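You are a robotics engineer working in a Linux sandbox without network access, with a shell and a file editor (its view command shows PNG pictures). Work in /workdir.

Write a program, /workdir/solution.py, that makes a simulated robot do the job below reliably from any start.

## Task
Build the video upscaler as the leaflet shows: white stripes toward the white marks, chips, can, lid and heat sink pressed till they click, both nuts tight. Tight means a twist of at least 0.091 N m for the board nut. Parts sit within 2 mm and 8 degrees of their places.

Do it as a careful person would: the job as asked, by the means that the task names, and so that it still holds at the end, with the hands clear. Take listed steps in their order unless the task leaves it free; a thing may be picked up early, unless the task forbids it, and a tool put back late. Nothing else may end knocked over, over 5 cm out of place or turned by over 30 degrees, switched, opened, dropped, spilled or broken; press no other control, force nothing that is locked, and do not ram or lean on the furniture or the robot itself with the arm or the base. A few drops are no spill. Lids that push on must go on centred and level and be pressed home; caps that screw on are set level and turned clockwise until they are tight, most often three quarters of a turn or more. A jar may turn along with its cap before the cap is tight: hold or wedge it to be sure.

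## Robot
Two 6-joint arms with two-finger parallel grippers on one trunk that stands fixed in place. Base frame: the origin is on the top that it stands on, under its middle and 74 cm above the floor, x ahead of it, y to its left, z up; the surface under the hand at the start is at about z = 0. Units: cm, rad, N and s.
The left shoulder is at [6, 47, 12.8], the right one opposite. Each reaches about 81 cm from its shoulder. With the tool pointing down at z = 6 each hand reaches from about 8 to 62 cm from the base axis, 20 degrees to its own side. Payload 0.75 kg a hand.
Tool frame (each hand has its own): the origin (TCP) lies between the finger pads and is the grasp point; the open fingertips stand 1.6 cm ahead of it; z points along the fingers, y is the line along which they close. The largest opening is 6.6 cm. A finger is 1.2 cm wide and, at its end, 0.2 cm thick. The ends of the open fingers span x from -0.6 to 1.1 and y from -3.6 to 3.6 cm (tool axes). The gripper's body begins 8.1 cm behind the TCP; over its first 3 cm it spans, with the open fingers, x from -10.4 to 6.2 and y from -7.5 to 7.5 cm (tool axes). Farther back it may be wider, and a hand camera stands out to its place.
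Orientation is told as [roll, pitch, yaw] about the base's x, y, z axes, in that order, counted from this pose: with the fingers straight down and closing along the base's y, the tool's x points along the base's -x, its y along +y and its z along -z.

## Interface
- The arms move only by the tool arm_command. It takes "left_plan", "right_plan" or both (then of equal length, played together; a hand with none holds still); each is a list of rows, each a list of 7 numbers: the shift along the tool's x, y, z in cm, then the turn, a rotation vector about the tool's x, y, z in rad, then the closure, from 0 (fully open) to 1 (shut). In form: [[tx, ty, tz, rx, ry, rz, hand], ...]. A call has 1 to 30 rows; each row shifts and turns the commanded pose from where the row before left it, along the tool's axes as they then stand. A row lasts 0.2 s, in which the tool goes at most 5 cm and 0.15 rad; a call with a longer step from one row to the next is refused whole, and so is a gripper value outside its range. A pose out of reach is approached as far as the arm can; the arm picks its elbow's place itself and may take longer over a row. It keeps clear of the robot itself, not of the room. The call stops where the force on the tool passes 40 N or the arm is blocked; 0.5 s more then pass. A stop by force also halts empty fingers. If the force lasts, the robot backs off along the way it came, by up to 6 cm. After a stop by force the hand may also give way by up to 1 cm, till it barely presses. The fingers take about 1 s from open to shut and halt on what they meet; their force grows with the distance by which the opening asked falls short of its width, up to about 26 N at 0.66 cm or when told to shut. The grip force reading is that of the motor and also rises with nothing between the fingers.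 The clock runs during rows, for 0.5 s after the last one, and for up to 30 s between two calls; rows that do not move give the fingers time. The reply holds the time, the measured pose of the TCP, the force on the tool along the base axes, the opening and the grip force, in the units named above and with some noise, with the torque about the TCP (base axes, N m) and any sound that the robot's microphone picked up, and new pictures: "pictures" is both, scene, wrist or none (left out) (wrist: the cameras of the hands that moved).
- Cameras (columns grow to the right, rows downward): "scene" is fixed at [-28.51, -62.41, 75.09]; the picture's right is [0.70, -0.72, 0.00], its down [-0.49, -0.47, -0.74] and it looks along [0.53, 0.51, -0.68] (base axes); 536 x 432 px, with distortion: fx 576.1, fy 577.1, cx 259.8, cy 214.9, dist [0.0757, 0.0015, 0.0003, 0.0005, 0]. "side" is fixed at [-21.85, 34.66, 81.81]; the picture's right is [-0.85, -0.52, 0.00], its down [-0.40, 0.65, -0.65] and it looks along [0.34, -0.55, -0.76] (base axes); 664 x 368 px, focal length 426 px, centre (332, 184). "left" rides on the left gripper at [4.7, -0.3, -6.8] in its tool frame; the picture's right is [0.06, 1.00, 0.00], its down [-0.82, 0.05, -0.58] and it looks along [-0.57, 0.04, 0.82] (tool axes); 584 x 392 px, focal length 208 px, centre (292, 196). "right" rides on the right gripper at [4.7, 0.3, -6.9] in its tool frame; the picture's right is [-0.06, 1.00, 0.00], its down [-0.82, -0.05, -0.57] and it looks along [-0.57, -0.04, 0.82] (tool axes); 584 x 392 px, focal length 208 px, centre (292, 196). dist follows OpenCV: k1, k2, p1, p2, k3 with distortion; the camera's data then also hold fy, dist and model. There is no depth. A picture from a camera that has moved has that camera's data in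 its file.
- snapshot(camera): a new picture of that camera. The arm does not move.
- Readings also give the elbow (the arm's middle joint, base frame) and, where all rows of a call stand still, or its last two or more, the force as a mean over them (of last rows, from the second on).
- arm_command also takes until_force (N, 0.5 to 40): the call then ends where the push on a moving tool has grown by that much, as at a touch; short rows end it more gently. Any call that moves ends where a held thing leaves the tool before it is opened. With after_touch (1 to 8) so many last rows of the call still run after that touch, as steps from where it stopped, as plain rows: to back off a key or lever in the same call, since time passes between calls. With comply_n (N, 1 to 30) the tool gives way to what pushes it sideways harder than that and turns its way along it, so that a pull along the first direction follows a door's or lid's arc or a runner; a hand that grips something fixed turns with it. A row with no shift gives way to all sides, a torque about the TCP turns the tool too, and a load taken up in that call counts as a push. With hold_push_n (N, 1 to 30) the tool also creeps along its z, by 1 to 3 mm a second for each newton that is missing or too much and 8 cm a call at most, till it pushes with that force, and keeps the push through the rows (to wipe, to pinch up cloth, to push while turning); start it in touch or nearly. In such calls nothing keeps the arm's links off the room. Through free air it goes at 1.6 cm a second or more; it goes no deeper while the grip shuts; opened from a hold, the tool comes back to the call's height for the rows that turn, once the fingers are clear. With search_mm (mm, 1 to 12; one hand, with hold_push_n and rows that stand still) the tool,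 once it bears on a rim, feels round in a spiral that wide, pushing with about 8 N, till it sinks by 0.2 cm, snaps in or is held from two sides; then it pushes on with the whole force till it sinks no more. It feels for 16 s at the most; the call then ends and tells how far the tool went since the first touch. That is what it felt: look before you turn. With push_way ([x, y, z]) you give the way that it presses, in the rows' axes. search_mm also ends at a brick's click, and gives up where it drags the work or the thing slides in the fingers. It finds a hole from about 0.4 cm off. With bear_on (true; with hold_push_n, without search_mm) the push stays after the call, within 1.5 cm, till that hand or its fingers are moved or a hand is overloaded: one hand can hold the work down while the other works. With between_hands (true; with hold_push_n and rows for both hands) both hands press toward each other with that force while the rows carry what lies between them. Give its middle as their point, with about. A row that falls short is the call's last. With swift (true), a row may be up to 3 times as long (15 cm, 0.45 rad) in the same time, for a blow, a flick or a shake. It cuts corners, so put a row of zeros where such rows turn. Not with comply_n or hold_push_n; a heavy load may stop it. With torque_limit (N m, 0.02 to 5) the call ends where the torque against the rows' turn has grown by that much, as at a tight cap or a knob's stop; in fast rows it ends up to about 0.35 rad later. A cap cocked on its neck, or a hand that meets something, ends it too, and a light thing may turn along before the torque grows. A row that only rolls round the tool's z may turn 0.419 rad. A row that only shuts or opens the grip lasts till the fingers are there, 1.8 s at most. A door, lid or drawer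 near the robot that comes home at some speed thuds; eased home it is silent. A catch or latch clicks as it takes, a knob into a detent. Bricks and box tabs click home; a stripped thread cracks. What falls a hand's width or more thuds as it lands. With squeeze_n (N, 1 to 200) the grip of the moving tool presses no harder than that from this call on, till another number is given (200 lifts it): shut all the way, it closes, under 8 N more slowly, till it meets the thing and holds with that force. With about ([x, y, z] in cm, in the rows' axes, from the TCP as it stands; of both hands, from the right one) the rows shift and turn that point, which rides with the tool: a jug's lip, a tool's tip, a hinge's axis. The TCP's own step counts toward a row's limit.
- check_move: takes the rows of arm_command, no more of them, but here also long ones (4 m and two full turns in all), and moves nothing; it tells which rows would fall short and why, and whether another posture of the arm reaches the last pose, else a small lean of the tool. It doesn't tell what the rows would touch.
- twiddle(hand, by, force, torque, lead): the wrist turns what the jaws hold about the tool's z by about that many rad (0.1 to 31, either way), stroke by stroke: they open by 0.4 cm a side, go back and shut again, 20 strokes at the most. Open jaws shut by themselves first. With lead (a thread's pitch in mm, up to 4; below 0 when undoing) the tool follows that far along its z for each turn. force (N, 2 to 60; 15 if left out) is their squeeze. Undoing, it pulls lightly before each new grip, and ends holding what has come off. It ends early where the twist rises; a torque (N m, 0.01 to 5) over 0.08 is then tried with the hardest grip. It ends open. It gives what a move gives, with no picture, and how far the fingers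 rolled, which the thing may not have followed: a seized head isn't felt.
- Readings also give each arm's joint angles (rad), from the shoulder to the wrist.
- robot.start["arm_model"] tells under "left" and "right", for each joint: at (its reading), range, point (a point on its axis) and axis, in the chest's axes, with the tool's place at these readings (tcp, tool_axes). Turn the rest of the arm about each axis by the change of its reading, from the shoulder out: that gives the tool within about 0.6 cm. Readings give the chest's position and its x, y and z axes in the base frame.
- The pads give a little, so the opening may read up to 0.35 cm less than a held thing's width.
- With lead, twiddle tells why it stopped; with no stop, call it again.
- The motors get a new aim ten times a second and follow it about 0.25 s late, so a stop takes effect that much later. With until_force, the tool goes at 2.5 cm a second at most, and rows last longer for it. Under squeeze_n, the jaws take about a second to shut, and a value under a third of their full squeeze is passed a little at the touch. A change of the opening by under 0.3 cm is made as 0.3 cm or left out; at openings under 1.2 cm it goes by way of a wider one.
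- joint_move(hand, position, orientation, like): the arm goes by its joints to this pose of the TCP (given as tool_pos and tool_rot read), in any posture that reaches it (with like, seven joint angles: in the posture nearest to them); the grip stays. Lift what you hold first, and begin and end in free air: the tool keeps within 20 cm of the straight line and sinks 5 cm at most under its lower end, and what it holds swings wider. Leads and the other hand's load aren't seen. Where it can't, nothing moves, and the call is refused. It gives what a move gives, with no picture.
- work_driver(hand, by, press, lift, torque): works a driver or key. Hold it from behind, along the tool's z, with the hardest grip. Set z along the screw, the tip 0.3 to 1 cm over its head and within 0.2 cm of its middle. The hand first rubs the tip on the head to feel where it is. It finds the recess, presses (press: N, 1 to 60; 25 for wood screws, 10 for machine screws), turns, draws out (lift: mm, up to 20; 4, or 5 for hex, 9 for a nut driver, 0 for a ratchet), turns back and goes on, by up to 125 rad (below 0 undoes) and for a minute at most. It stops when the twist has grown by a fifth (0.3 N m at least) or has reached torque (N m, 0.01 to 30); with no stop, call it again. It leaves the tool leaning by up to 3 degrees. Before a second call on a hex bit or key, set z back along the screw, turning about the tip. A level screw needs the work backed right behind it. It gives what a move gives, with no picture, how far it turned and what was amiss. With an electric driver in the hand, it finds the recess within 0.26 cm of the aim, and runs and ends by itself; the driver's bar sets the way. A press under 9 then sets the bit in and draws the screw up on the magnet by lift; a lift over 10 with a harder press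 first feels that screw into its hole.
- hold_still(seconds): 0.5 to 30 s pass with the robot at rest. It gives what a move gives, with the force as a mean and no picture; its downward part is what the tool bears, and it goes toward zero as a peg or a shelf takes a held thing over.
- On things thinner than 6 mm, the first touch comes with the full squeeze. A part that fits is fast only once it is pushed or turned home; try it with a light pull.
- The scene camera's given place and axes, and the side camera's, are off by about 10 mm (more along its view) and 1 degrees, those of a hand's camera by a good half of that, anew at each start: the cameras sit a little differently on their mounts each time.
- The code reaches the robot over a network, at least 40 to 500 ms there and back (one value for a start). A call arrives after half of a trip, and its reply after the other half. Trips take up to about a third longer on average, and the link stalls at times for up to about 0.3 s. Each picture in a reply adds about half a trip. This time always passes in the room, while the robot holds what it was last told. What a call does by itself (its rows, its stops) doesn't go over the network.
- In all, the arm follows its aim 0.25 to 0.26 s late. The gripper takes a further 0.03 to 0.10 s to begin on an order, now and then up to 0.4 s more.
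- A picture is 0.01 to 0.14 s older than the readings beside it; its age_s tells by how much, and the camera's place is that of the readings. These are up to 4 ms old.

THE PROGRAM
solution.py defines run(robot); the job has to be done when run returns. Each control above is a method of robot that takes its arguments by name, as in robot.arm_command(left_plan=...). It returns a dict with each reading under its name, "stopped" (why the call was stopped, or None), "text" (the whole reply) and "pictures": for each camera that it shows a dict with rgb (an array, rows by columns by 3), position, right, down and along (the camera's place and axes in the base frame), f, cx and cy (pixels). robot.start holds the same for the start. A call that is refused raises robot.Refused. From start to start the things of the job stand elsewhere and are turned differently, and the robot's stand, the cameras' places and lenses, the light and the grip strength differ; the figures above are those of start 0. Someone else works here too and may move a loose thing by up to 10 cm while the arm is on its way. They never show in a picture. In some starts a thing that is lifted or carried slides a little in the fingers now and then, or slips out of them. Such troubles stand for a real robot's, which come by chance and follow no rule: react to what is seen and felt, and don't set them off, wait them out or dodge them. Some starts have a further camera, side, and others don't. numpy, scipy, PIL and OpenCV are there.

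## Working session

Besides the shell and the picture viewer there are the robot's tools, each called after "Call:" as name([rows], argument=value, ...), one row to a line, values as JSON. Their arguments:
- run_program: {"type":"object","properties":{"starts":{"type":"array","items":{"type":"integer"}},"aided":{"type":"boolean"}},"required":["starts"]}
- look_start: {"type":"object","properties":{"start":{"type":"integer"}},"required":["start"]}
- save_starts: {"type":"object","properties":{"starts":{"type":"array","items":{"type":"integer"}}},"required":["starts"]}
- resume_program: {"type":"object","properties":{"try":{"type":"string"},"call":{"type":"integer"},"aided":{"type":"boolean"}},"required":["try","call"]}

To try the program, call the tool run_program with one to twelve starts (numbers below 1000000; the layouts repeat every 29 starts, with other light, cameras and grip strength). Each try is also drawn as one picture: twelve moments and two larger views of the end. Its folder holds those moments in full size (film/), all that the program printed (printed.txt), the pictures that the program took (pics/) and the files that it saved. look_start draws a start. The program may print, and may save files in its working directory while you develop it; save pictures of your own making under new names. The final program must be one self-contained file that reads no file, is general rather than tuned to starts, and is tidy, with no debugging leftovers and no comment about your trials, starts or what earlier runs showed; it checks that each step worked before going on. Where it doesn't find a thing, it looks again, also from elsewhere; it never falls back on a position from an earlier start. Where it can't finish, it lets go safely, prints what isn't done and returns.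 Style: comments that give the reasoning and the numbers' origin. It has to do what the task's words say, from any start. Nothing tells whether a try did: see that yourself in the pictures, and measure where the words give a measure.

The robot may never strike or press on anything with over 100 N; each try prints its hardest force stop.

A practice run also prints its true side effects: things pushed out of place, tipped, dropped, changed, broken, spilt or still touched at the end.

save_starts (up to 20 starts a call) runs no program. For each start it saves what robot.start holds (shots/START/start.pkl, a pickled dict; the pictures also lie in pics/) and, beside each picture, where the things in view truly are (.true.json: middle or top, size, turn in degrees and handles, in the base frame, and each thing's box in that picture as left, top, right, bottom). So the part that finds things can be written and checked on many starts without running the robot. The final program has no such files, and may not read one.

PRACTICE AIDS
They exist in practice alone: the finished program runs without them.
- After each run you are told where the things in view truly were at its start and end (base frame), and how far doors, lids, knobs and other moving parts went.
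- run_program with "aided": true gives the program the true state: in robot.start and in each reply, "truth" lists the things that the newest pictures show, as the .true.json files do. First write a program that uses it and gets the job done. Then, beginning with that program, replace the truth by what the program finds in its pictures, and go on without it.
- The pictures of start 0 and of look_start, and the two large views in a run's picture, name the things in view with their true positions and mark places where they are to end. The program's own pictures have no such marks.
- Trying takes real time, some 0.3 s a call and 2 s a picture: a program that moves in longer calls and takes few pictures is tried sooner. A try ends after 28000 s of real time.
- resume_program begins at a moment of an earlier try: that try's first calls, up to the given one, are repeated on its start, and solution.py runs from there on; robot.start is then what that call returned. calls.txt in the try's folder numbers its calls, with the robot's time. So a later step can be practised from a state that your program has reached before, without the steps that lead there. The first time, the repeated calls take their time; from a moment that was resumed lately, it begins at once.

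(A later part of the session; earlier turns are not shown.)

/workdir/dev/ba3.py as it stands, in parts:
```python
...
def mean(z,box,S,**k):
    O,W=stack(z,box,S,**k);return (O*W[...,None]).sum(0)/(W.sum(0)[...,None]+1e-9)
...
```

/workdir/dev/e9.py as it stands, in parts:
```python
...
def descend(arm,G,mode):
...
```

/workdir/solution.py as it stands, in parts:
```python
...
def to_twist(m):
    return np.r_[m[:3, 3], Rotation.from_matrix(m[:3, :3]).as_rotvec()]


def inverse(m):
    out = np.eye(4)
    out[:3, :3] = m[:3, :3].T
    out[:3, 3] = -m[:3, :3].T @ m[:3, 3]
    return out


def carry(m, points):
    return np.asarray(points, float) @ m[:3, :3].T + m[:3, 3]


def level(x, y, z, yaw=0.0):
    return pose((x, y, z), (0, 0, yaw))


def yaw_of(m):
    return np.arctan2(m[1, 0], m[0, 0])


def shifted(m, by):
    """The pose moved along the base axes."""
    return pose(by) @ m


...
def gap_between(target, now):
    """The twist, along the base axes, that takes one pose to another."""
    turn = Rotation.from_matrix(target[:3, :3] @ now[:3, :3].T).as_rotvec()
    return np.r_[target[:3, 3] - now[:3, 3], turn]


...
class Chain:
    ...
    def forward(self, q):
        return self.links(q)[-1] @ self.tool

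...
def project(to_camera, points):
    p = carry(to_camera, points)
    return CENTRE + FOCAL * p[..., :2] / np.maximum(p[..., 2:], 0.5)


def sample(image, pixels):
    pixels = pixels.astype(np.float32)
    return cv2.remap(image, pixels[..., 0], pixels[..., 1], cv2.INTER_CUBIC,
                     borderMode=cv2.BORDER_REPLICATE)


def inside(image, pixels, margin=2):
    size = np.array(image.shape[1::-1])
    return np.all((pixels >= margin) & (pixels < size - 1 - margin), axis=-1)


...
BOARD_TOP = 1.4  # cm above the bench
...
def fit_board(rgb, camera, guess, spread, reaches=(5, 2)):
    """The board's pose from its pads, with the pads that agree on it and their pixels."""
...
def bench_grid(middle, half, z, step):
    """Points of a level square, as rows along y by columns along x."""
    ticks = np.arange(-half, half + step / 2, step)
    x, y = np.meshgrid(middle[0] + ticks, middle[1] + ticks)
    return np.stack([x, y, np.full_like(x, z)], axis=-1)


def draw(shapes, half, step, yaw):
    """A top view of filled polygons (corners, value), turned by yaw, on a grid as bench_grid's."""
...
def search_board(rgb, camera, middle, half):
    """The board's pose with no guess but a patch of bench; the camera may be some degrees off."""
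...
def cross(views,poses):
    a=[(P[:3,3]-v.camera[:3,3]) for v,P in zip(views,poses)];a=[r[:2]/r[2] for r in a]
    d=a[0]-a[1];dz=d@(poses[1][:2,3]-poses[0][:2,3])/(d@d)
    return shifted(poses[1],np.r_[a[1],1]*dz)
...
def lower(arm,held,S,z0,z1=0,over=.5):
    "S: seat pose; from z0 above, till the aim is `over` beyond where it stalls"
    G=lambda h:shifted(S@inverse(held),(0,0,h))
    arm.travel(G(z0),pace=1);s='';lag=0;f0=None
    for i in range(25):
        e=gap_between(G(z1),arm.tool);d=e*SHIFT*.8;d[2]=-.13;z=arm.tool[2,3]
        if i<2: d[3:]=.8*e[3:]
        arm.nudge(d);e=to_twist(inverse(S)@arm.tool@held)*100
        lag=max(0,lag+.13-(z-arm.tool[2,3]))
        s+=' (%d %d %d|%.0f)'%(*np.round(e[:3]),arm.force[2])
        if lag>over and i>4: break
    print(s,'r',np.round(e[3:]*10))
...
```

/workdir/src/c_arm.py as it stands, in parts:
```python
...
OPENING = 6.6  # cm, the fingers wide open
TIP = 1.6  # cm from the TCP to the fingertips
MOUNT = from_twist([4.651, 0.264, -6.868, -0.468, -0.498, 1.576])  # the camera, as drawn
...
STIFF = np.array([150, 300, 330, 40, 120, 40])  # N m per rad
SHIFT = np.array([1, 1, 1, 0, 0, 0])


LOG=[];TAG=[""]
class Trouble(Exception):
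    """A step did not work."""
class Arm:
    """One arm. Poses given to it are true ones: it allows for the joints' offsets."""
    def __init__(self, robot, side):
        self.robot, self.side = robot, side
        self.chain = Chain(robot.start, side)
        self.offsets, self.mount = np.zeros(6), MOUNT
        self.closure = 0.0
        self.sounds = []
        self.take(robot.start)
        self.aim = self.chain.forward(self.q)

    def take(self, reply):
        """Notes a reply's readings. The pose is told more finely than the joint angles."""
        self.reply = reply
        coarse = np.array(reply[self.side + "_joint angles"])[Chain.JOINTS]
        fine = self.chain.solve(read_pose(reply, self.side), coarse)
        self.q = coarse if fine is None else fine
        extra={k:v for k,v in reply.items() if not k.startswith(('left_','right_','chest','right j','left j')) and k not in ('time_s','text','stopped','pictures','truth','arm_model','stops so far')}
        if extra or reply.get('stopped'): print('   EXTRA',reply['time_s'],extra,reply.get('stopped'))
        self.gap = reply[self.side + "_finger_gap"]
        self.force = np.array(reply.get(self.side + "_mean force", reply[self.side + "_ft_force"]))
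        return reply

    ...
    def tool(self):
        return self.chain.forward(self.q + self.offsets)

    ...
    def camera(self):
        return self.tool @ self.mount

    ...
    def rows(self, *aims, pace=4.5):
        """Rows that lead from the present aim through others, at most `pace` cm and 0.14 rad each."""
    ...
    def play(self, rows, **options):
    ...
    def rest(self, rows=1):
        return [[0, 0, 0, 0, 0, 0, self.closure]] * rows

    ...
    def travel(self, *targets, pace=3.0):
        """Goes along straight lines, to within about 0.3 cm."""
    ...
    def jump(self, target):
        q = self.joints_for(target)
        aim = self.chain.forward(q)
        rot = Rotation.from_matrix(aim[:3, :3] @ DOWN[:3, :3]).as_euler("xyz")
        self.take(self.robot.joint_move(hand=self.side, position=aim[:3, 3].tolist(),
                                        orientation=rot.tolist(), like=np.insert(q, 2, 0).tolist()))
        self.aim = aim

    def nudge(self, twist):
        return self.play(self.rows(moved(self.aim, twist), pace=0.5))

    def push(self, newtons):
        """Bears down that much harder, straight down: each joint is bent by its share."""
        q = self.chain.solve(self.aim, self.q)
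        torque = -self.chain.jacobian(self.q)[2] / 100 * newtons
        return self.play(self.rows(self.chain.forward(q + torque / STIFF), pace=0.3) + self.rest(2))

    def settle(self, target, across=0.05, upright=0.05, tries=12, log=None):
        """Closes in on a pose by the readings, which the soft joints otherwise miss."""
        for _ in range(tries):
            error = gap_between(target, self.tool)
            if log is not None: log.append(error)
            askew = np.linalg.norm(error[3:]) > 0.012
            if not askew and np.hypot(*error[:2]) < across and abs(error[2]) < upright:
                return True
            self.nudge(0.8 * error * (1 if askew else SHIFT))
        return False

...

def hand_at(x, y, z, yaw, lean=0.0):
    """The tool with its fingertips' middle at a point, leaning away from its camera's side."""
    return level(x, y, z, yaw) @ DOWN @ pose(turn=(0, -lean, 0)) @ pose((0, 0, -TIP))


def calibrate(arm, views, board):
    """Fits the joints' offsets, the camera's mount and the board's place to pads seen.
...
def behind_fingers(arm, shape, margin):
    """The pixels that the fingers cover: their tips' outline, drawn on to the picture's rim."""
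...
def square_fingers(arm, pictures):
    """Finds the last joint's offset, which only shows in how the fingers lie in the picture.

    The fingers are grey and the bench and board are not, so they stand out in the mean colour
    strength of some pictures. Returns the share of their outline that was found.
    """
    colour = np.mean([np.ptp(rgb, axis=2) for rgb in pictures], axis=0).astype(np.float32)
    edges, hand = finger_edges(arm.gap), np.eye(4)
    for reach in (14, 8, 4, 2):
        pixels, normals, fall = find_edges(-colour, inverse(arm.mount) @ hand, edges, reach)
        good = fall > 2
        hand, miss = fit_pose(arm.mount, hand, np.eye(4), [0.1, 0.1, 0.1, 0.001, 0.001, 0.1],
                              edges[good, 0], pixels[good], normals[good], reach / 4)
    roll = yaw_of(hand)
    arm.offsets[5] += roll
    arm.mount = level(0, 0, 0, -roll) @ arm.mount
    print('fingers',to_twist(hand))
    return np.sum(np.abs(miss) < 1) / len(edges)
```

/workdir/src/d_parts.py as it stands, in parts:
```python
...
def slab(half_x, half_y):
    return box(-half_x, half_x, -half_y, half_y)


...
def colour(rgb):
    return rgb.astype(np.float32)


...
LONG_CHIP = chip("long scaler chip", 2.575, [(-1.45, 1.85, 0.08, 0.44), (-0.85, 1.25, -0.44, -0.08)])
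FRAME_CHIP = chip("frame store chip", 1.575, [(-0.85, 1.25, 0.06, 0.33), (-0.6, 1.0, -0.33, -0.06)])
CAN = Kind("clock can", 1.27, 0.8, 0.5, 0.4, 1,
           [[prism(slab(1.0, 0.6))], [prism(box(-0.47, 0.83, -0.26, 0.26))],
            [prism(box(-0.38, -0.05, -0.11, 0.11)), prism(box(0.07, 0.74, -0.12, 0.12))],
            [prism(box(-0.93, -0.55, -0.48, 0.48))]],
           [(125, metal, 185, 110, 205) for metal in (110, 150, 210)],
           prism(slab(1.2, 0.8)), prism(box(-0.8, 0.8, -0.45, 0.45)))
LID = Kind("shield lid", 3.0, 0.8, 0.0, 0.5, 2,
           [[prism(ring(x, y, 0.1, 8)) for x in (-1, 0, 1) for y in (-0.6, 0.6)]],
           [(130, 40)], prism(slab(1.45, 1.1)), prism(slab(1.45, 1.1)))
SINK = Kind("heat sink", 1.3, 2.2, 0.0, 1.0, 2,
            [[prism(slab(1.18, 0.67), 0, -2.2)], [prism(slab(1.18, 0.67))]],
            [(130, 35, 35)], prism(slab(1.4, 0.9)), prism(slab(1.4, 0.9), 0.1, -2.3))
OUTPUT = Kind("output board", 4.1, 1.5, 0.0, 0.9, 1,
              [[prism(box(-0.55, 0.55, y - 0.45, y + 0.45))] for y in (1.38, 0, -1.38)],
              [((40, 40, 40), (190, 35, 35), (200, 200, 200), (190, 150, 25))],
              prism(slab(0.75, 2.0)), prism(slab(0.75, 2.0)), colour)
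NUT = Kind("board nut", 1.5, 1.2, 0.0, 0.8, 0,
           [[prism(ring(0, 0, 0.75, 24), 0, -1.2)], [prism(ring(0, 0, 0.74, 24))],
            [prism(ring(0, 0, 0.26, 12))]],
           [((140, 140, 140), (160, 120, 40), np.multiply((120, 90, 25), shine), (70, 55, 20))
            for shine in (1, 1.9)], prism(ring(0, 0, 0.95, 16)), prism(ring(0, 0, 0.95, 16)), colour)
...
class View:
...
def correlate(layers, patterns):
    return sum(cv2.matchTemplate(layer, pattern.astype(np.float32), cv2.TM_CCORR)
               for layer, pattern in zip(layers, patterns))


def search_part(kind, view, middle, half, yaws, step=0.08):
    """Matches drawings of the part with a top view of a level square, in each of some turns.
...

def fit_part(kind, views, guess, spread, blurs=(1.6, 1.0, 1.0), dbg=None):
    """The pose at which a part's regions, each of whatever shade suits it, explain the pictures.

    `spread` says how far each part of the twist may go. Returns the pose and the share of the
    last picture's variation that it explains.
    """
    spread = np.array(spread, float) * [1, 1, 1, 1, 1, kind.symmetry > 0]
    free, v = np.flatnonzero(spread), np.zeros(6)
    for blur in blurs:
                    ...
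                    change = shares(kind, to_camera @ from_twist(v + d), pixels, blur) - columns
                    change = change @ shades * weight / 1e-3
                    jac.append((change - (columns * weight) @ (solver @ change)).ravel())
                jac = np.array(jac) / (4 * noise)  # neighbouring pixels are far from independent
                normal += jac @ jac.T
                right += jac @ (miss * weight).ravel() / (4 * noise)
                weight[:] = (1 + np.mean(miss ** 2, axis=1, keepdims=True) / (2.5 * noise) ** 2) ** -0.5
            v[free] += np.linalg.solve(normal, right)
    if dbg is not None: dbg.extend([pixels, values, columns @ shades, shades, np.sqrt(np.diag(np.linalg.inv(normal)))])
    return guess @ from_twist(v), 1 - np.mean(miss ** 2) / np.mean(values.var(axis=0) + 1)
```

```bash
cd /workdir && python - <<'E'
s=open('src/c_arm.py').read()
s=s.replace('''LOG=[];TAG=[""]
''','''LOG=[];TAG=[""] #DBG
''')
s=s.replace('''        extra={k:v for k,v in reply.items() if not k.startswith(('left_','right_','chest','right j','left j')) and k not in ('time_s','text','stopped','pictures','truth','arm_model','stops so far')}
        if extra or reply.get('stopped'): print('   EXTRA',reply['time_s'],extra,reply.get('stopped'))
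''','''        if reply.get('heard') or reply.get('stopped'): print('   EXTRA',reply['time_s'],reply.get('heard'),reply.get('stopped')) #DBG
        self.clicks += "snap" in str(reply.get("heard"))
''')
s=s.replace("        self.sounds = []\n","        self.clicks = 0\n")
a=s.index('    def settle(');b=s.index('def hand_at')
s=s[:a]+'''    def descend(self, goal, end, touch):
        """Steps down over a pose to the height `end` above it, or till something bears the hand.

        Joints that keep moving one way follow far more finely than joints that hunt, so the hand
        is steered while it sinks. A halt only counts below the height `touch`. Returns the height.
        """
        outward = np.r_[goal[:2, 3] - self.chain.points[0, :2], 0]
        outward /= np.linalg.norm(outward)
        lag, forces = 0.0, []
        s='' #DBG
        for step in range(60):
            error = gap_between(goal, self.tool)
            height = -error[2]
            s+=' (%d %d %d|%.0f)'%(round(100*np.cross(outward,error[:3])[2]),round(-100*outward@error[:3]),round(100*height),self.force[2]) #DBG
            forces.append(self.force[2])
            borne = self.force[2] - np.median(forces[:5])
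            if height < end + 0.05 or lag > 0.9 or (lag > 0.4 and borne > 4) or borne > 12:
                break
            # The arm gives way outward as it sticks and slips, so that error is met more gently.
            error[:3] = 0.9 * error[:3] - 0.4 * outward * (outward @ error[:3])
            error[2] = -STEP
            error[3:] *= 0.8 if step < 4 else 0.0
            if not self.nudge(error):
                break
            sunk = height - (self.tool[2, 3] - goal[2, 3])
            lag = max(0.0, lag + STEP - sunk) if height < touch else 0.0
        print('  down',step,s[-150:],np.round(gap_between(goal,self.tool)[3:]*1000)) #DBG
        return self.tool[2, 3] - goal[2, 3]

    def rise(self, by, pace=0.5):
        return self.travel(shifted(self.tool, (0, 0, by)), pace=pace)

    def roll(self, angle, step, **options):
        """Turns the hand clockwise about its own axis."""
        n = int(np.ceil(abs(angle) / step))
        return self.play([[0, 0, 0, 0, 0, angle / n, self.closure]] * n, **options)

    def twist(self):
        """The torque that holds the hand back from turning clockwise; the mean of six readings."""
        readings = []
        for _ in range(6):
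            self.play(self.rest(1))
            readings.append(self.reply[self.side + "_moment"][2])
        return np.mean(readings)

    def grip(self, gap):
        self.closure = float(np.clip(1 - gap / OPENING, 0, 1))
        self.play(self.rest(1))

    def look(self):
        self.play(self.rest(1), pictures="wrist")
        rgb = self.reply["pictures"][self.side]["rgb"]
        LOG.append(dict(tag=TAG[0], rgb=rgb, q=self.q, cam=self.camera, tool=self.tool, gap=self.gap, truth=self.reply.get("truth"), t=self.reply["time_s"], mount=self.mount)) #DBG
        return View(rgb, self.camera, behind_fingers(self, rgb.shape, 2))


'''+s[b:]
s=s.replace("SHIFT = np.array([1, 1, 1, 0, 0, 0])\n","STEP = 0.13  # cm; the motors' aims ignore changes of less than a millimetre\n")
s=s.replace("    print('fingers',to_twist(hand))\n","    print('fingers',to_twist(hand)) #DBG\n")
open('src/c_arm.py','w').write(s.rstrip()+'\n\n\n')
s=open('src/d_parts.py').read()
s=s.replace(", dbg=None):","):").replace("    if dbg is not None: dbg.extend([pixels, values, columns @ shades, shades, np.sqrt(np.diag(np.linalg.inv(normal)))])\n","    fit_part.dbg=[pixels, values, columns @ shades, shades, np.sqrt(np.diag(np.linalg.inv(normal)))] #DBG\n")
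open('src/d_parts.py','w').write(s)
E
cat > src/e_job.py <<'E'
# ----------------------------------------------------------------------------------------- job
@dataclass
class Step:
    """A part's place: its top's middle in the board's frame when it is home (cm)."""
    kind: Kind
    place: tuple
    rim: float  # how much higher it stands where it has missed its seat and rests on top
    entered: float  # below this height it has found its seat
    clicks: bool = True


STEPS = [Step(LONG_CHIP, (-5.0, 4.0, 0.8), 0.44, 0.3),
         Step(FRAME_CHIP, (-6.2, 0.0, 0.8), 0.44, 0.3),
         Step(FRAME_CHIP, (-6.2, -4.0, 0.8), 0.44, 0.3),
         Step(CAN, (-0.4, -4.2, 1.0), 0.31, 0.2),
         Step(LID, (-0.2, -0.2, 0.8), 0.74, 0.4),
         Step(SINK, (1.4, 4.2, 2.3), 1.81, 0.8),
         Step(OUTPUT, (6.8, 0.0, 2.3), 0.73, 0.15, False),
         Step(NUT, (6.8, 4.4, 2.16), 0.61, 0.68, False),
         Step(NUT, (6.8, -4.4, 2.16), 0.61, 0.68, False)]
TRAY_FLOOR = 0.4  # cm above the bench
CLEAR = 4.7  # cm above the bench: what is carried this high passes over all parts
FLAT = [0.3, 0.3, 0, 0, 0, 0.1]  # a fit of place and turn alone
AHEAD = np.pi / 2  # the hand's yaw with its camera toward the right shoulder


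def over(part, height, back=0.0, off_axis=0.3):
    """The hand over a part, the middle of its fingertips (0.3 cm off its axis) at that height."""
    return part @ hand_at(off_axis - back, 0, height, np.pi)


def cross_sights(views, poses):
    """Corrects the guessed height of a part to where two cameras' lines of sight meet."""
    rays = [p[:3, 3] - v.camera[:3, 3] for v, p in zip(views, poses)]
    first, second = (ray / ray[2] for ray in rays)
    apart = first - second
    return shifted(poses[1], second * (apart @ (poses[1] - poses[0])[:3, 3]) / (apart @ apart))


class Builder:
    def __init__(self, robot):
        self.robot, self.arm = robot, Arm(robot, "right")
        self.board = None
        self.scans, self.ruled_out = [], []

    def go(self, target, clear=CLEAR):
        """Goes up, across and down, the fingertips at least `clear` above the bench between."""
        top = max(clear + TIP, target[2, 3])
        self.arm.travel(*[shifted(p, (0, 0, max(0, top - p[2, 3]))) for p in (self.arm.tool, target)],
                        target)

    # ---- the board

    def make_room(self):
        """Takes the left hand away where it starts over the work, and the right one there."""
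        left = Arm(self.robot, "left")
        if left.tool[1, 3] < 30:
            left.play(left.rows(left.chain.forward(left.q + [0, -0.3, 0.2, 0, 0, 0])))
            left.travel(hand_at(26, 42, 26, 0))
        self.arm.travel(hand_at(18, -25, 18, AHEAD))

    def find_board(self):
        for x, y in ((17, 1), (17, 7), (17, -6), (21, 3), (14, 10), (15, -12)):
            self.go(hand_at(x, y, 13, AHEAD))
            view = self.arm.look()
            board, pads, pixels = search_board(view.rgb, view.camera, (x, y), 12)
            print('find_board',len(pads),to_twist(board)) #DBG
            if len(pads) >= 14:
                self.board = board
                return view, pads, pixels
        raise Trouble("the board is not to be seen")

    def survey(self):
        """Finds the board and, with its pads as marks, how the arm and its camera really stand."""
        arm = self.arm
        view, pads, pixels = self.find_board()
        sights, pictures = [(arm.q, pads, pixels)], [view.rgb]
        x, y = max(self.board[0, 3], 16), min(self.board[1, 3], 4)
        for dx, dy, z, yaw, lean in ((0, 0, 7, 0, 0), (-2, -4, 6, 0.5, 0.25), (4, -4, 7, -0.5, -0.25),
                                     (4, -8, 12, 0, 0.35), (-2, -9, 6, -0.3, 0), (3, -1, 9, 0.7, -0.3)):
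            arm.travel(hand_at(x + dx, y + dy, z, AHEAD + yaw, lean))
            view = arm.look()
            pictures.append(view.rgb)
            _, pads, pixels = fit_board(view.rgb, view.camera, self.board, [1, 1, 1, 0.05, 0.05, 0.05])
            if len(pads) < 20:
                _, pads, pixels = search_board(view.rgb, view.camera, self.board[:2, 3], 3)
            if len(pads) >= 14:
                sights.append((arm.q, pads, pixels))
            self.board, miss = calibrate(arm, sights, self.board)
        found = square_fingers(arm, pictures)
        print('survey',len(sights),round(miss,2),round(found,2),arm.offsets,to_twist(inverse(MOUNT)@arm.mount),to_twist(self.board)) #DBG
        if len(sights) < 5 or miss > 0.5:
            raise Trouble("the pictures of the board do not agree")

    def see_board(self):
        """Takes a picture and brings the board's pose up to date."""
        view = self.arm.look()
        flat = level(*self.board[:2, 3], BOARD_TOP, yaw_of(self.board))
        board, pads, _ = fit_board(view.rgb, view.camera, flat, [0.5, 0.5, 0.05, 0.003, 0.003, 0.05])
        print('  board',len(pads),to_twist(inverse(flat)@board)) #DBG
        if len(pads) < 7:
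            back = self.arm.tool
            self.find_board()
            self.go(back, back[2, 3] + 3)
            return self.arm.look()
        self.board = board
        return view

    def scan(self, places):
        self.scans, self.ruled_out = [], []
        self.arm.closure = 0.0
        for x, y in places:
            self.go(hand_at(x, y, 13, AHEAD))
            self.scans.append(self.arm.look())

    def roomy_shift(self):
        """The least shift over bare bench that brings all seats well within the arm's range."""
        middle, yaw, step = self.board[:2, 3], yaw_of(self.board), 0.5
        grid = bench_grid(middle, 24, 0, step)
        free = draw([(slab(10.6, 7.6), 1)], 24, step, yaw) > 0
        for view in self.scans:
            pixels = project(inverse(view.camera), grid)
            r, g, b = cv2.split(sample(colour(view.rgb), pixels))
            free |= inside(view.rgb, pixels) & (g - np.maximum(r, b) > 0.05 * (g + 20))
        blocked = correlate([np.float32(~free)], [draw([(slab(10.5, 7.5), 1)], 14, step, yaw)])
        shifts = bench_grid((0, 0), 10, 0, step)
        seats = (carry(self.board, [s.place for s in STEPS]) + shifts[:, :, None])[..., :2]
        # Beyond 55 cm from the shoulder the elbow is nearly straight; the gripper needs 9 cm
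        # from the trunk's axis, and 3 more allow for the joints' offsets.
        far = np.linalg.norm(seats - self.arm.chain.points[0, :2], axis=-1).max(axis=-1) - 55
        near = 12.5 - np.linalg.norm(seats, axis=-1).min(axis=-1)
        cramped = np.maximum(far, 0) + np.maximum(near, 0)
        if cramped[20, 20] < 1.2:
            return None
        cost = cramped + 0.1 * np.linalg.norm(shifts, axis=-1) + 0.05 * blocked
        best = np.unravel_index(cost.argmin(), cost.shape)
        print('cramped',cramped[20,20],cramped[best],blocked[best],shifts[best]) #DBG
        return shifts[best]

    def slide_board(self, shift, width, top):
        """Slides the board by the header or by the jack block, which stand at the same place."""
        arm = self.arm
        arm.closure = 1 - (width + 1.6) / OPENING
        self.go(over(self.board @ level(6.8, 0, top), 2.0))
        self.see_board()
        grasp = over(self.board @ level(6.8, 0, top), -0.45)
        arm.travel(shifted(grasp, (0, 0, 1.5)), pace=1)
        arm.descend(grasp, 0, 0.6)
        arm.grip(0)
        if abs(arm.gap - width) < 0.4:
            arm.travel(shifted(arm.tool, shift), pace=0.4)
            self.board = shifted(self.board, shift)
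        print('slide gap',arm.gap) #DBG
        arm.grip(width + 1.6)
        arm.rise(2)

    # ---- the parts

    def candidates(self, kind):
        turns = np.arange(0, 2 * np.pi / kind.symmetry, 0.15) if kind.symmetry else [0.0]
        found = []
        for view in self.scans:
            middle = (*view.camera[:2, 3] + (0, 4), TRAY_FLOOR + kind.stand + kind.tall)
            found += search_part(kind, view, middle, 16, turns, 0.1)
        found = [f for f in sorted(found, key=lambda f: -f[0]) if f[0] > 0.55]
        print(' cand',kind.name,' | '.join('%.2f %s %d'%(s,P[:2,3].round(1),np.degrees(yaw_of(P))) for s,P in found[:5])) #DBG
        return [part for _, part in found]

    def handy(self, kind, part):
        """The same pose of a symmetric part, told so that the hand need turn least."""
        off = yaw_of(part) + AHEAD
        if not kind.symmetry:
            return part @ level(0, 0, 0, -off)
        period = 2 * np.pi / kind.symmetry
        return part @ level(0, 0, 0, -period * np.round(off / period))

    def measure(self, kind, part):
        """Looks closely from two places. Returns the part's pose, or None if it is not there."""
        views, poses = [], []
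        self.arm.closure = 1 - (kind.width + 1.6) / OPENING
        for back, height in ((3.5, 3.6), (0.0, 2.0)):
            self.go(over(part, height, back), min(CLEAR, part[2, 3] + height))
            views.append(self.arm.look())
            turns = yaw_of(part) + np.arange(-0.25, 0.26, 0.05) * (kind.symmetry > 0)
            likeness, part = search_part(kind, views[-1], part[:3, 3], 1.2, np.unique(turns), 0.05)[0]
            part, explained = fit_part(kind, views[-1:], part, FLAT)
            print(' measure %.2f %.2f'%(likeness,explained),part[:3,3],round(np.degrees(yaw_of(part)),1)) #DBG
            if likeness < 0.65:
                return None
            poses.append(part)
        return cross_sights(views, poses)

    def find(self, kind):
        for places in (None, TRAY_SIGHTS, WIDE_SIGHTS):
            if places:
                self.scan(places)
            tries = 0
            for part in self.candidates(kind):
                on_board = np.all(np.abs((inverse(self.board) @ part)[:2, 3]) < (10.5, 7.5))
                if on_board or any(np.linalg.norm(part[:2, 3] - p) < 1.5 for p in self.ruled_out):
                    continue
                self.ruled_out.append(part[:2, 3])
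                part = self.measure(kind, self.handy(kind, part))
                if part is not None:
                    return part
                tries += 1
                if tries == (3 if places else 1):
                    break
        raise Trouble("the %s is not to be seen" % kind.name)

    def pick(self, kind, part):
        """Takes a part and lifts it. Returns its pose in the tool's frame."""
        arm = self.arm
        grasp = over(part, -kind.depth, off_axis=0.3 if kind.symmetry else 0.0)
        arm.travel(shifted(grasp, (0, 0, 1.4)), pace=1)
        arm.descend(grasp, 0, kind.depth + 0.15)
        arm.grip(0)
        part2, explained = fit_part(kind, [arm.look()], part, FLAT)
        held = inverse(arm.tool) @ part2
        print(' pick z %.2f'%part[2,3],'closing',to_twist(inverse(part)@part2)[[0,1,5]],'held',to_twist(inverse(part)@grasp@held),round(explained,2),arm.gap) #DBG
        if abs(arm.gap - kind.width) > 0.3:
            raise Trouble("the %s is not in the fingers" % kind.name)
        arm.rise(1)
        return held

    def insert(self, step, held):
        """Carries a part to its seat and lowers it till it has entered."""
        arm, kind = self.arm, step.kind
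        below = kind.tall - kind.depth
        for dx, dy in ((0, 0), (0, 0), (0, 0.05), (0, -0.05), (0.07, 0), (-0.07, 0), (0, 0.1), (0, -0.1)):
            hover = self.board @ level(*step.place) @ level(0, 0, step.rim + 1.5) @ inverse(held)
            far = np.linalg.norm(hover[:2, 3] - arm.tool[:2, 3]) > 1
            self.go(hover, CLEAR + below if far else 0)
            if abs(arm.gap - kind.width) > 0.3:
                raise Trouble("the %s fell from the fingers" % kind.name)
            view = self.see_board()
            now, explained = fit_part(kind, [view], arm.tool @ held, [0.3, 0.05, 0, 0, 0, 0.03])
            print('  in hand',to_twist(inverse(arm.tool@held)@now)[[0,1,5]],round(explained,2),arm.gap) #DBG
            goal = self.board @ level(*step.place) @ level(dx, dy, 0) @ inverse(held)
            if arm.descend(goal, -0.1, step.rim + 0.15) < step.entered:
                return
            arm.rise(0.8)
        raise Trouble("the %s does not enter its seat" % kind.name)

    def press(self, step):
        """Presses a part home with the shut fingertips."""
        arm, kind = self.arm, step.kind
        arm.grip(kind.width + 1.0)
        arm.rise(kind.depth + 1.5)
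        self.see_board()
        arm.grip(0)
        home, clicks = over(self.board @ level(*step.place), 0), arm.clicks
        arm.descend(home, -0.1, step.entered + 0.15)
        s='' #DBG
        for _ in range(14):
            if not arm.push(3) or arm.clicks > clicks or arm.force[2] > 32:
                break
            s+=' (%d %d %d|%.0f)'%(*np.round(-gap_between(home,arm.tool)[:3]*100),arm.force[2]) #DBG
        arm.push(2)
        height = arm.tool[2, 3] - home[2, 3]
        print('  press',s[-100:],round(height,2),arm.force,arm.clicks-clicks) #DBG
        arm.rise(2)

    def tighten(self, step):
        """Screws the held nut down stroke by stroke, till its twist is well above the least."""
        arm = self.arm
        arm.roll(STROKE / 2, 0.2)
        idle = arm.twist()
        arm.push(-3)
        best, creeps = 0.0, 0
        for stroke in range(26):
            arm.grip(2.3)
            arm.roll(-STROKE, 0.4)
            arm.grip(0)
            if abs(arm.gap - NUT.width) > 0.3:
                raise Trouble("the nut is not on its stud")
            end = arm.q[5] + STROKE
            if arm.roll(STROKE, 0.2, torque_limit=0.06):
                continue
            while arm.q[5] < end - 0.1 and best < 0.13:
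                arm.roll(0.12, 0.12)
                best = max(best, arm.twist() - idle)
                print('  creep',stroke,round(end-arm.q[5],2),round(best,3),round(idle,3)) #DBG
            if best >= 0.13:
                break
            arm.roll(end - arm.q[5], 0.2)
        arm.grip(2.5)
        print('  nut',stroke,-gap_between(over(self.board@level(*step.place),-NUT.depth,0,0),arm.tool)) #DBG
        arm.rise(2.5)
        arm.jump(over(self.board @ level(*step.place), 4))

    def build(self):
        self.make_room()
        TAG[0]='survey' #DBG
        self.survey()
        TAG[0]='scan' #DBG
        self.scan(TRAY_SIGHTS)
        for _ in range(2):
            shift = self.roomy_shift()
            if shift is not None:
                self.slide_board(shift, 2.6, 0.8)
                self.find_board()
        for step in STEPS:
            TAG[0]=step.kind.name;print('==',step.kind.name,self.arm.reply['time_s']) #DBG
            for attempt in range(4):
                try:
                    held = self.pick(step.kind, self.find(step.kind))
                    self.insert(step, held)
                    if step.kind is NUT:
                        self.tighten(step)
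                    elif step.clicks:
                        self.press(step)
                    else:
                        self.arm.grip(step.kind.width + 1.0)
                        self.arm.rise(2.5)
                    break
                except Trouble as trouble:
                    print(trouble)
                    self.arm.look();print('  TRUTH',[(u['centre'],u['yaw'],u['tilt']) for u in self.arm.reply.get('truth',[]) if u['name']==step.kind.name]) #DBG
                    if 'enter' in str(trouble): raise #DBG
                    self.arm.grip(OPENING)
            else:
                raise Trouble("gave up")
        self.go(hand_at(17, -3, 14, AHEAD))
        self.arm.look() #DBG


STROKE = 2.4
TRAY_SIGHTS = [(14, -7), (13, -15), (13, -22), (13, -29)]
WIDE_SIGHTS = [(22, -28), (4, -28), (22, -18), (6, -18), (17, 2), (17, 10)]


def run(robot):
    np.set_printoptions(precision=3,suppress=True,linewidth=200) #DBG
    builder = Builder(robot)
    try:
        builder.build()
    except Trouble as trouble:
        print("Not finished:", trouble)
    finally: #DBG
        import pickle;pickle.dump((LOG,builder.board,None,builder.arm.offsets,builder.arm.mount),open('log.pkl','wb')) #DBG
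        print('\n'*3+'.'*6000+'\nEND',builder.arm.reply['time_s'],TAG[0]) if 0 else None #DBG
E
cat > mk.sh <<'E'
# dev build: keeps the #DBG lines;  "sh mk.sh final" strips them
if [ "$1" = final ]; then cat src/[a-e]_*.py | grep -v '#DBG' > solution.py; else cat src/[a-e]_*.py "$@" > solution.py; fi
E
cat > dev/quiet.py <<'E'

import builtins
_out=open('dbg.txt','w')
def print(*a,**k): builtins.print(*a,**k,file=_out,flush=True)
E
sh mk.sh dev/quiet.py; python -c "import ast;ast.parse(open('solution.py').read())"
```

```text
(no output)
```

Call:
run_program(starts=[9,3], aided=true)

```text
start 9: the program ran to its end; ended at 403 s after 397 calls; force stops 0; side effects: up sink is still touched; picture: runs/022_start9/film.png
truly, at the start (base frame, cm): upscaler board middle [13.3, 10.1, 1.7], turned -92.0 degrees; output board middle [8.4, -28.0, 1.1], turned -84.0 degrees; long scaler chip middle [16.1, -15.9, 1.2], turned -84.0 degrees; frame store chip middle [11.4, -15.4, 1.2], turned -84.0 degrees; frame store chip middle [6.9, -15.9, 1.2], turned -84.0 degrees; clock can middle [2.5, -16.2, 1.3], turned -84.0 degrees; shield lid middle [3.9, -22.1, 0.8], turned -84.0 degrees; heat sink middle [9.5, -21.4, 1.5], turned -84.0 degrees; board nut middle [17.1, -22.8, 1.0], turned -84.0 degrees; board nut middle [17.7, -28.0, 1.0], turned -84.0 degrees; chip tray middle [10.1, -21.6, 0.7], turned -84.0 degrees; leaflet middle [34.1, 0.7, 13.3], turned -89.0 degrees
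truly, at the end (base frame, cm): upscaler board middle [15.8, 1.6, 1.7], turned -89.0 degrees; output board middle [8.5, -28.0, 1.1], turned -84.0 degrees; long scaler chip middle [19.7, 6.7, 1.9], turned -89.0 degrees; frame store chip middle [15.6, 7.8, 1.9], turned -89.0 degrees; frame store chip middle [6.9, -15.9, 1.2], turned -84.0 degrees; clock can middle [2.5, -16.2, 1.3], turned -84.0 degrees; shield lid middle [4.0, -22.0, 0.8], turned -84.0 degrees; heat sink middle [11.7, 7.8, 4.2], turned -86.0 degrees; board nut middle [17.2, -22.8, 1.0], turned -84.0 degrees; leaflet middle [34.1, 0.7, 13.3], turned -89.0 degrees; chip tray middle [10.2, -21.6, 0.7], turned -84.0 degrees

start 3: the program ran to its end; ended at 1079 s after 880 calls; force stops 0; side effects: none; picture: runs/022_start3/film.png
truly, at the start (base frame, cm): upscaler board middle [18.8, 2.0, 1.7], turned -87.0 degrees; output board middle [12.8, -31.6, 1.1], turned -89.0 degrees; long scaler chip middle [21.6, -20.2, 1.2], turned -89.0 degrees; frame store chip middle [17.0, -19.3, 1.2], turned -89.0 degrees; frame store chip middle [12.4, -19.4, 1.2], turned -89.0 degrees; clock can middle [8.0, -19.2, 1.3], turned -89.0 degrees; shield lid middle [8.9, -25.2, 0.8], turned -89.0 degrees; heat sink middle [14.5, -25.1, 1.5], turned -89.0 degrees; board nut middle [21.9, -27.2, 1.0], turned -89.0 degrees; board nut middle [22.0, -32.4, 1.0], turned -89.0 degrees; chip tray middle [15.1, -25.3, 0.7], turned -89.0 degrees; leaflet middle [41.7, -1.9, 13.3], turned -91.0 degrees
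truly, at the end (base frame, cm): upscaler board middle [18.6, 0.5, 1.7], turned -88.0 degrees; output board middle [18.8, -6.2, 2.9], turned -89.0 degrees; long scaler chip middle [22.4, 5.6, 1.9], turned -88.0 degrees; frame store chip middle [14.6, 6.7, 2.2], turned -91.0 degrees; frame store chip middle [18.6, 6.6, 2.2], turned -83.0 degrees; clock can middle [14.4, 0.8, 2.0], turned -88.0 degrees; shield lid middle [18.4, 0.7, 1.8], turned -88.0 degrees; heat sink middle [22.8, -0.8, 2.9], turned -88.0 degrees; board nut middle [23.2, -6.2, 3.0], turned -109.0 degrees; board nut middle [14.4, -6.4, 3.0], turned -101.0 degrees; leaflet middle [41.7, -1.9, 13.3], turned -91.0 degrees; chip tray middle [15.6, -25.2, 0.7], turned -90.0 degrees
```

```bash
cd /workdir; cut -c1-230 runs/022_start3/dbg.txt | grep -v '^  board' | head -120
```

```text
find_board 51 [18.17   3.214  1.235  0.032  0.016 -1.461]
fingers [-0.003  0.002  0.047  0.    -0.     0.037]
survey 7 0.19 0.71 [-0.     0.004 -0.002  0.005  0.019  0.063] [-0.641 -0.031 -0.526  0.01   0.009 -0.001] [18.393  2.006  1.4    0.     0.    -1.519]
cramped 1.5450617175973989 0.0 -7.2759575e-14 [-0.5 -1.5  0. ]
  down 14 144|1) (0 4 142|2) (1 1 134|2) (-1 2 114|2) (1 3 103|3) (1 -2 95|2) (0 -1 74|2) (-2 -1 65|1) (0 -7 49|2) (2 -5 35|2) (1 -3 26|1) (1 1 10|2) (0 0 -1|2) [2. 0. 5.]
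slide gap 2.59
find_board 49 [18.256  0.734  1.409  0.001  0.005 -1.537]
== long scaler chip 67.8
 cand long scaler chip 0.85 [ 21.1 -20.2] -84 | 0.84 [ 21.1 -20.2] -84 | 0.65 [ 24.2 -33.8] 85 | 0.65 [ 22.8 -35.2] -179 | 0.63 [ 15.4 -30.5] -179
 measure 0.90 0.86 [ 21.227 -20.142   1.55 ] -89.2
 measure 0.91 0.87 [ 21.208 -20.169   1.55 ] -88.9
  down 13  (4 16 140|2) (1 -1 126|3) (-6 -4 113|2) (-6 1 107|2) (-6 -1 95|3) (-7 -4 83|2) (-7 -4 71|2) (-4 -1 50|1) (7 3 41|2) (8 3 26|2) (8 0 13|2) (7 -4 -1|2) [ 3. -2.  0.]
 pick z 1.47 closing [-0.039  0.075  0.001] held [-0.103  0.012  0.02   0.     0.003  0.004] 0.88 1.48
  in hand [-0.01   0.002 -0.001] 0.76 1.48
  down 18 (-11 6 119|2) (-8 6 101|2) (-10 5 89|1) (4 4 80|2) (4 6 66|1) (3 2 52|1) (6 -3 40|2) (6 -1 28|1) (3 1 26|2) (0 3 23|2) (1 1 10|3) (1 3 9|6) (0 6 7|11) [-13.   2.   2.]
  down 35 |2) (-5 -5 108|1) (-5 -1 105|1) (-4 2 103|2) (-6 3 90|2) (-6 0 71|2) (-4 4 63|1) (-2 3 53|1) (0 -3 39|2) (1 -1 29|2) (2 2 16|4) (1 2 15|7) (1 2 12|12) [-15.   4.  -0.]
   EXTRA 149.8 snap None
  press  (2 2 11|13) 0.06 [-0.73 -0.68 16.28] 1
== frame store chip 152.9
 cand frame store chip 0.91 [ 12.  -19.4] -84 | 0.90 [ 16.6 -19.3] -93 | 0.89 [ 16.5 -19.3] -84 | 0.89 [ 16.5 -19.3] -84 | 0.87 [ 12.  -19.4] -93
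 measure 0.94 0.93 [ 12.15  -19.271   1.55 ] -89.1
 measure 0.93 0.92 [ 12.146 -19.296   1.55 ] -88.5
  down 12 |2) (5 19 146|2) (6 -2 128|2) (2 -5 117|3) (6 5 104|3) (-3 0 92|2) (-4 5 81|2) (-4 4 66|3) (-2 2 57|2) (-4 -2 45|2) (-5 1 30|2) (0 2 16|3) (-1 -1 3|2) [ 3.  1. -0.]
 pick z 1.47 closing [-0.041  0.019  0.003] held [-0.104  0.025  0.096 -0.     0.006  0.003] 0.94 1.48
  in hand [-0.002  0.006  0.004] 0.91 1.48
  down 15  (4 0 126|-0) (-5 14 125|2) (-6 17 122|2) (-6 12 97|1) (-9 -9 55|1) (-9 -8 53|2) (-7 -2 51|1) (-7 4 50|1) (1 8 46|2) (2 10 36|2) (3 7 21|1) (4 -1 9|9) [-8. -1. -7.]
  down 31  171|2) (5 -2 139|1) (5 0 136|2) (5 3 129|2) (5 8 126|2) (3 7 113|2) (5 -1 94|2) (4 0 84|2) (2 0 75|2) (4 -3 56|1) (0 4 49|2) (-1 2 40|1) (-1 2 40|11) [-22.  -2.   2.]
  press 1 2 40|10) (-2 2 40|15) (-2 3 40|17) (0 1 40|20) (-1 1 40|24) (-2 2 40|25) (-3 2 40|28) (-1 1 40|27) 0.4 [ 0.65  1.26 34.14] 0
== frame store chip 244.7
 cand frame store chip 0.91 [ 12.  -19.4] -84 | 0.90 [ 16.6 -19.3] -93 | 0.89 [ 16.5 -19.3] -84 | 0.89 [ 16.5 -19.3] -84 | 0.87 [ 12.  -19.4] -93
 measure 0.93 0.92 [ 16.886 -19.191   1.55 ] -89.7
 measure 0.93 0.92 [ 16.904 -19.215   1.55 ] -89.3
  down 13 |1) (1 -6 124|1) (-7 5 124|1) (-4 15 111|2) (-8 15 98|3) (-1 6 86|2) (-2 4 73|2) (3 -5 59|3) (2 -4 42|1) (4 -3 25|3) (2 -1 16|2) (2 0 10|2) (1 4 -6|2) [-7.  1. -5.]
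 pick z 1.47 closing [-0.031 -0.056 -0.002] held [ 0.027  0.02   0.077  0.002 -0.007 -0.001] 0.93 1.48
  in hand [-0.004  0.008  0.003] 0.9 1.48
  down 16  131|0) (-12 18 111|1) (-11 1 76|1) (-11 5 74|2) (-11 3 62|0) (2 3 57|1) (4 5 45|2) (4 -1 34|1) (4 0 32|1) (4 3 24|1) (3 5 19|1) (5 3 13|7) (5 3 12|9) [-15.   4.  -0.]
  down 33  -8 116|1) (-4 -3 114|1) (-3 4 109|2) (-3 14 106|3) (-3 8 86|2) (-4 1 64|2) (-4 -3 60|2) (-3 0 47|2) (-4 1 42|2) (-6 1 43|9) (-6 1 43|10) (-1 8 40|12) [-18.  -3.  -2.]
  press  (0 8 40|15) (0 8 40|17) (0 8 39|17) (0 8 39|18) (0 8 39|26) (-1 9 39|26) (-1 8 39|30) 0.39 [ 0.01  1.64 36.29] 0
== clock can 336.2
 cand clock can 0.84 [  7.5 -19.3] -84 | 0.76 [  7.5 -19.2] -93 | 0.76 [  7.5 -19.2] -93 | 0.72 [  7.5 -17.7] 94 | 0.71 [  7.4 -17.8] 103
 measure 0.80 0.92 [  7.946 -19.051   1.7  ] -89.7
 measure 0.81 0.94 [  7.955 -19.047   1.7  ] -89.7
  down 11 (52 -9 140|1) (10 -17 115|0) (3 -24 101|1) (-7 -17 81|1) (-8 -9 64|1) (-8 7 58|1) (-7 20 56|1) (0 30 52|2) (6 11 33|2) (2 8 27|2) (3 3 16|3) (4 2 5|3) [-11.  -2.  -6.]
 pick z 1.71 closing [-0.036  0.042 -0.025] held [-0.033  0.003 -0.     0.002 -0.01  -0.025] 0.9 1.15
  in hand [ 0.015 -0.007  0.013] 0.91 1.15
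  down 16 3 1 102|0) (-5 12 97|2) (-5 20 95|2) (-5 13 79|2) (-7 14 67|0) (-11 3 39|1) (-11 -1 27|7) (-11 -1 27|10) (3 2 18|4) (-1 -2 3|3) (-2 -1 2|6) (-2 2 2|8) [-17.  -7.  -3.]
  down 29 28|2) (0 -5 119|3) (0 2 104|2) (0 4 91|1) (0 5 78|2) (3 1 66|3) (1 -3 54|2) (1 -5 37|2) (1 -10 15|2) (1 -10 14|4) (0 -9 14|8) (0 -9 13|9) (0 -9 13|12) [-3.  3. -0.]
   EXTRA 410.2 snap None
  press  (-1 -9 12|14) 0.02 [ -1.95 -10.12  17.56] 1
== shield lid 413.3
 cand shield lid 0.70 [  8.5 -25.2] 94 | 0.56 [  8.4 -25.2] 94
 measure 0.81 0.95 [  8.929 -24.981   1.2  ] -90.0
 measure 0.88 0.81 [  8.988 -24.974   1.2  ] -90.2
  down 11  4 144|2) (9 -6 123|1) (-8 -24 100|-0) (-11 -19 88|2) (-3 17 85|2) (-2 21 81|2) (-1 13 68|3) (-2 2 51|2) (2 0 42|2) (2 -4 29|3) (5 0 16|3) (4 -1 -4|2) [-9.  1. -3.]
 pick z 1.20 closing [0.014 0.037 0.005] held [-0.016  0.001  0.065 -0.001 -0.009  0.003] 0.88 2.92
  in hand [0.007 0.002 0.   ] 0.89 2.92
   EXTRA 457.3 snap None
  down 20 117|2) (-6 2 103|1) (-6 6 95|1) (-5 7 91|1) (0 -4 70|1) (-1 -11 61|1) (-1 -2 54|2) (4 0 45|1) (2 0 31|2) (2 2 19|2) (2 2 17|6) (2 2 16|9) (-4 -2 7|11) [-11.  -0.  -3.]
  down 30  2 135|2) (4 4 119|2) (4 4 110|1) (-1 -1 94|3) (0 0 86|2) (3 3 68|2) (1 -3 55|2) (1 -6 35|0) (1 -3 21|1) (2 -2 9|6) (2 -2 9|8) (2 -2 9|10) (2 -2 9|13) [-12.   3.  -1.]
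  press  (1 -3 9|13) (1 -2 9|19) (0 -2 9|20) (0 -2 9|24) (0 -2 9|23) (0 -1 9|25) 0.09 [-1.1  -5.19 28.64] 0
== heat sink 502.4
 cand heat sink 0.97 [ 14.1 -25.1] 94 | 0.92 [ 14.  -25.1] 85 | 0.79 [ 16.4 -19.6] 85 | 0.79 [ 16.4 -20.3] 94 | 0.79 [ 16.4 -20. ] 94
 measure 0.02 0.78 [ 13.626 -24.163   2.6  ] -96.5
 cand heat sink 0.91 [  9.2 -20.9] 94 | 0.90 [  9.3 -20.9] 94 | 0.82 [  9.4 -22.2] 103 | 0.80 [  9.2 -20.9] 94 | 0.68 [ 23.5 -35.2] 0
 measure 0.97 0.94 [  9.119 -20.921   2.6  ] -89.6
 measure 0.96 0.95 [  9.097 -20.92    2.6  ] -89.4
  down 11  (53 -9 139|3) (8 -35 94|-1) (-4 -29 81|0) (-3 5 80|1) (-9 7 70|0) (2 2 62|1) (3 13 52|2) (4 22 50|3) (3 11 35|2) (1 -1 19|2) (4 3 7|2) (1 4 -3|3) [-12.  -3.  -2.]
 pick z 2.61 closing [ 0.007 -0.031 -0.005] held [ 0.021 -0.002  0.081  0.003 -0.011 -0.006] 0.98 1.22
  in hand [-0.023 -0.002  0.006] 0.73 1.22
  down 35 152|2) (-2 -2 145|1) (-1 -1 133|2) (-1 1 121|3) (2 1 112|2) (1 0 91|3) (4 -1 84|3) (3 1 68|2) (0 2 57|3) (2 0 41|2) (2 0 39|7) (2 0 38|10) (2 0 38|13) [-14.   3.   1.]
  down 30 5 154|2) (1 3 145|2) (-1 2 123|2) (0 2 118|2) (0 5 108|2) (0 -3 84|2) (-1 2 79|2) (1 1 70|2) (-1 2 53|1) (0 0 44|4) (0 3 42|8) (0 4 41|11) (0 4 41|14) [-9.  6. -3.]
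   EXTRA 611.0 snap None
  press  (2 2 40|16) (2 2 39|17) 0.31 [-0.24 -1.72 18.76] 1
== output board 614.1
 cand output board 0.95 [ 12.8 -31.4] -93
 measure 0.98 0.97 [ 12.753 -31.433   1.9  ] -90.2
 measure 0.97 0.95 [ 12.78  -31.454   1.9  ] -90.2
  down 10  (57 16 144|2) (10 10 119|1) (-14 -7 98|-0) (-6 -3 93|2) (1 10 86|1) (1 11 69|3) (3 -2 59|2) (3 4 46|2) (3 5 28|2) (3 1 18|3) (3 5 3|2) [-5.  1. -3.]
 pick z 1.83 closing [-0.001 -0.017 -0.001] held [ 0.07   0.005 -0.005 -0.001 -0.005 -0.003] 0.95 4.07
  in hand [ 0.003 -0.003  0.003] 0.95 4.07
  down 21 (0 -5 94|2) (1 2 91|1) (2 3 84|2) (1 5 77|2) (4 1 66|2) (4 1 58|3) (2 1 41|2) (4 -1 28|1) (3 -1 18|2) (4 -5 5|1) (2 -5 -3|9) (1 -3 -3|10) (1 -2 -3|12) [-15.   3.  -4.]
== board nut 663.4
 cand board nut 0.89 [ 21.9 -27.2] 0 | 0.88 [ 22.  -27.1] 0 | 0.87 [ 22.  -32.3] 0 | 0.55 [  9.  -19.6] 0
 measure 0.91 0.86 [ 21.977 -27.175   1.6  ] -90.0
 measure 0.89 0.79 [ 21.979 -27.154   1.6  ] -90.0
  down 12 3) (-2 -4 121|1) (-6 -14 105|2) (-2 11 99|1) (0 18 93|2) (0 12 87|2) (2 9 75|2) (0 7 63|2) (-2 3 53|2) (-2 2 39|2) (-1 -2 29|2) (0 2 11|2) (2 -2 -4|2) [-5.  4.  0.]
 pick z 1.66 closing [-0.016  0.076  0.   ] held [-0.011  0.038  0.079 -0.004 -0.009  0.   ] 0.71 1.37
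  in hand [0.018 0.015 0.   ] 0.62 1.37
  down 16  (-5 12 154|0) (-6 22 150|2) (-6 8 123|1) (-2 -2 111|1) (-1 6 111|2) (2 -1 95|2) (5 -2 84|1) (1 2 72|2) (0 2 52|5) (0 2 52|8) (0 2 51|10) (-1 3 51|14) [-9.  2.  5.]
   EXTRA 842.4 None stopped in row 6 (right hand): the torque grew by the amount asked; the commanded pose is now the measured one
  creep 15 1.22 0.03 0.017
  creep 15 1.11 0.087 0.017
  creep 15 0.99 0.105 0.017
  creep 15 0.87 0.11 0.017
  creep 15 0.76 0.165 0.017
  nut 15 [-0.195 -0.203 -0.246  0.01  -0.003 -0.466]
== board nut 877.1
 cand board nut 0.89 [ 21.9 -27.2] 0 | 0.88 [ 22.  -27.1] 0 | 0.87 [ 22.  -32.3] 0 | 0.55 [  9.  -19.6] 0
 measure 0.92 0.84 [ 21.978 -32.36    1.6  ] -90.0
 measure 0.89 0.75 [ 21.993 -32.347   1.6  ] -90.0
  down 11  (-4 6 148|2) (-4 3 128|3) (-2 3 118|2) (1 -6 93|1) (-2 0 86|2) (1 4 76|1) (2 4 71|2) (2 2 61|2) (2 4 42|2) (1 -4 30|2) (1 -2 17|3) (1 -6 3|2) [ 0. -1. -4.]
 pick z 1.64 closing [-0.007 -0.023  0.   ] held [-0.098  0.043  0.039  0.004  0.003 -0.004] 0.68 1.37
  in hand [ 0.025 -0.026  0.   ] 0.55 1.37
  down 14 0 160|3) (-8 7 134|1) (-8 6 132|1) (-9 8 128|2) (-7 2 113|2) (-2 -3 101|2) (-1 -1 88|1) (3 -1 72|2) (3 -3 55|7) (3 -3 55|10) (3 -3 55|11) (3 -3 55|14) [ 3.  4. -4.]
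   EXTRA 1059.4 None stopped in row 7 (right hand): the torque grew by the amount asked; the commanded pose is now the measured one
  creep 15 1.07 0.117 -0.002
  creep 15 0.96 0.153 -0.002
  nut 15 [ 0.057 -0.22  -0.145 -0.012 -0.    -0.251]
```

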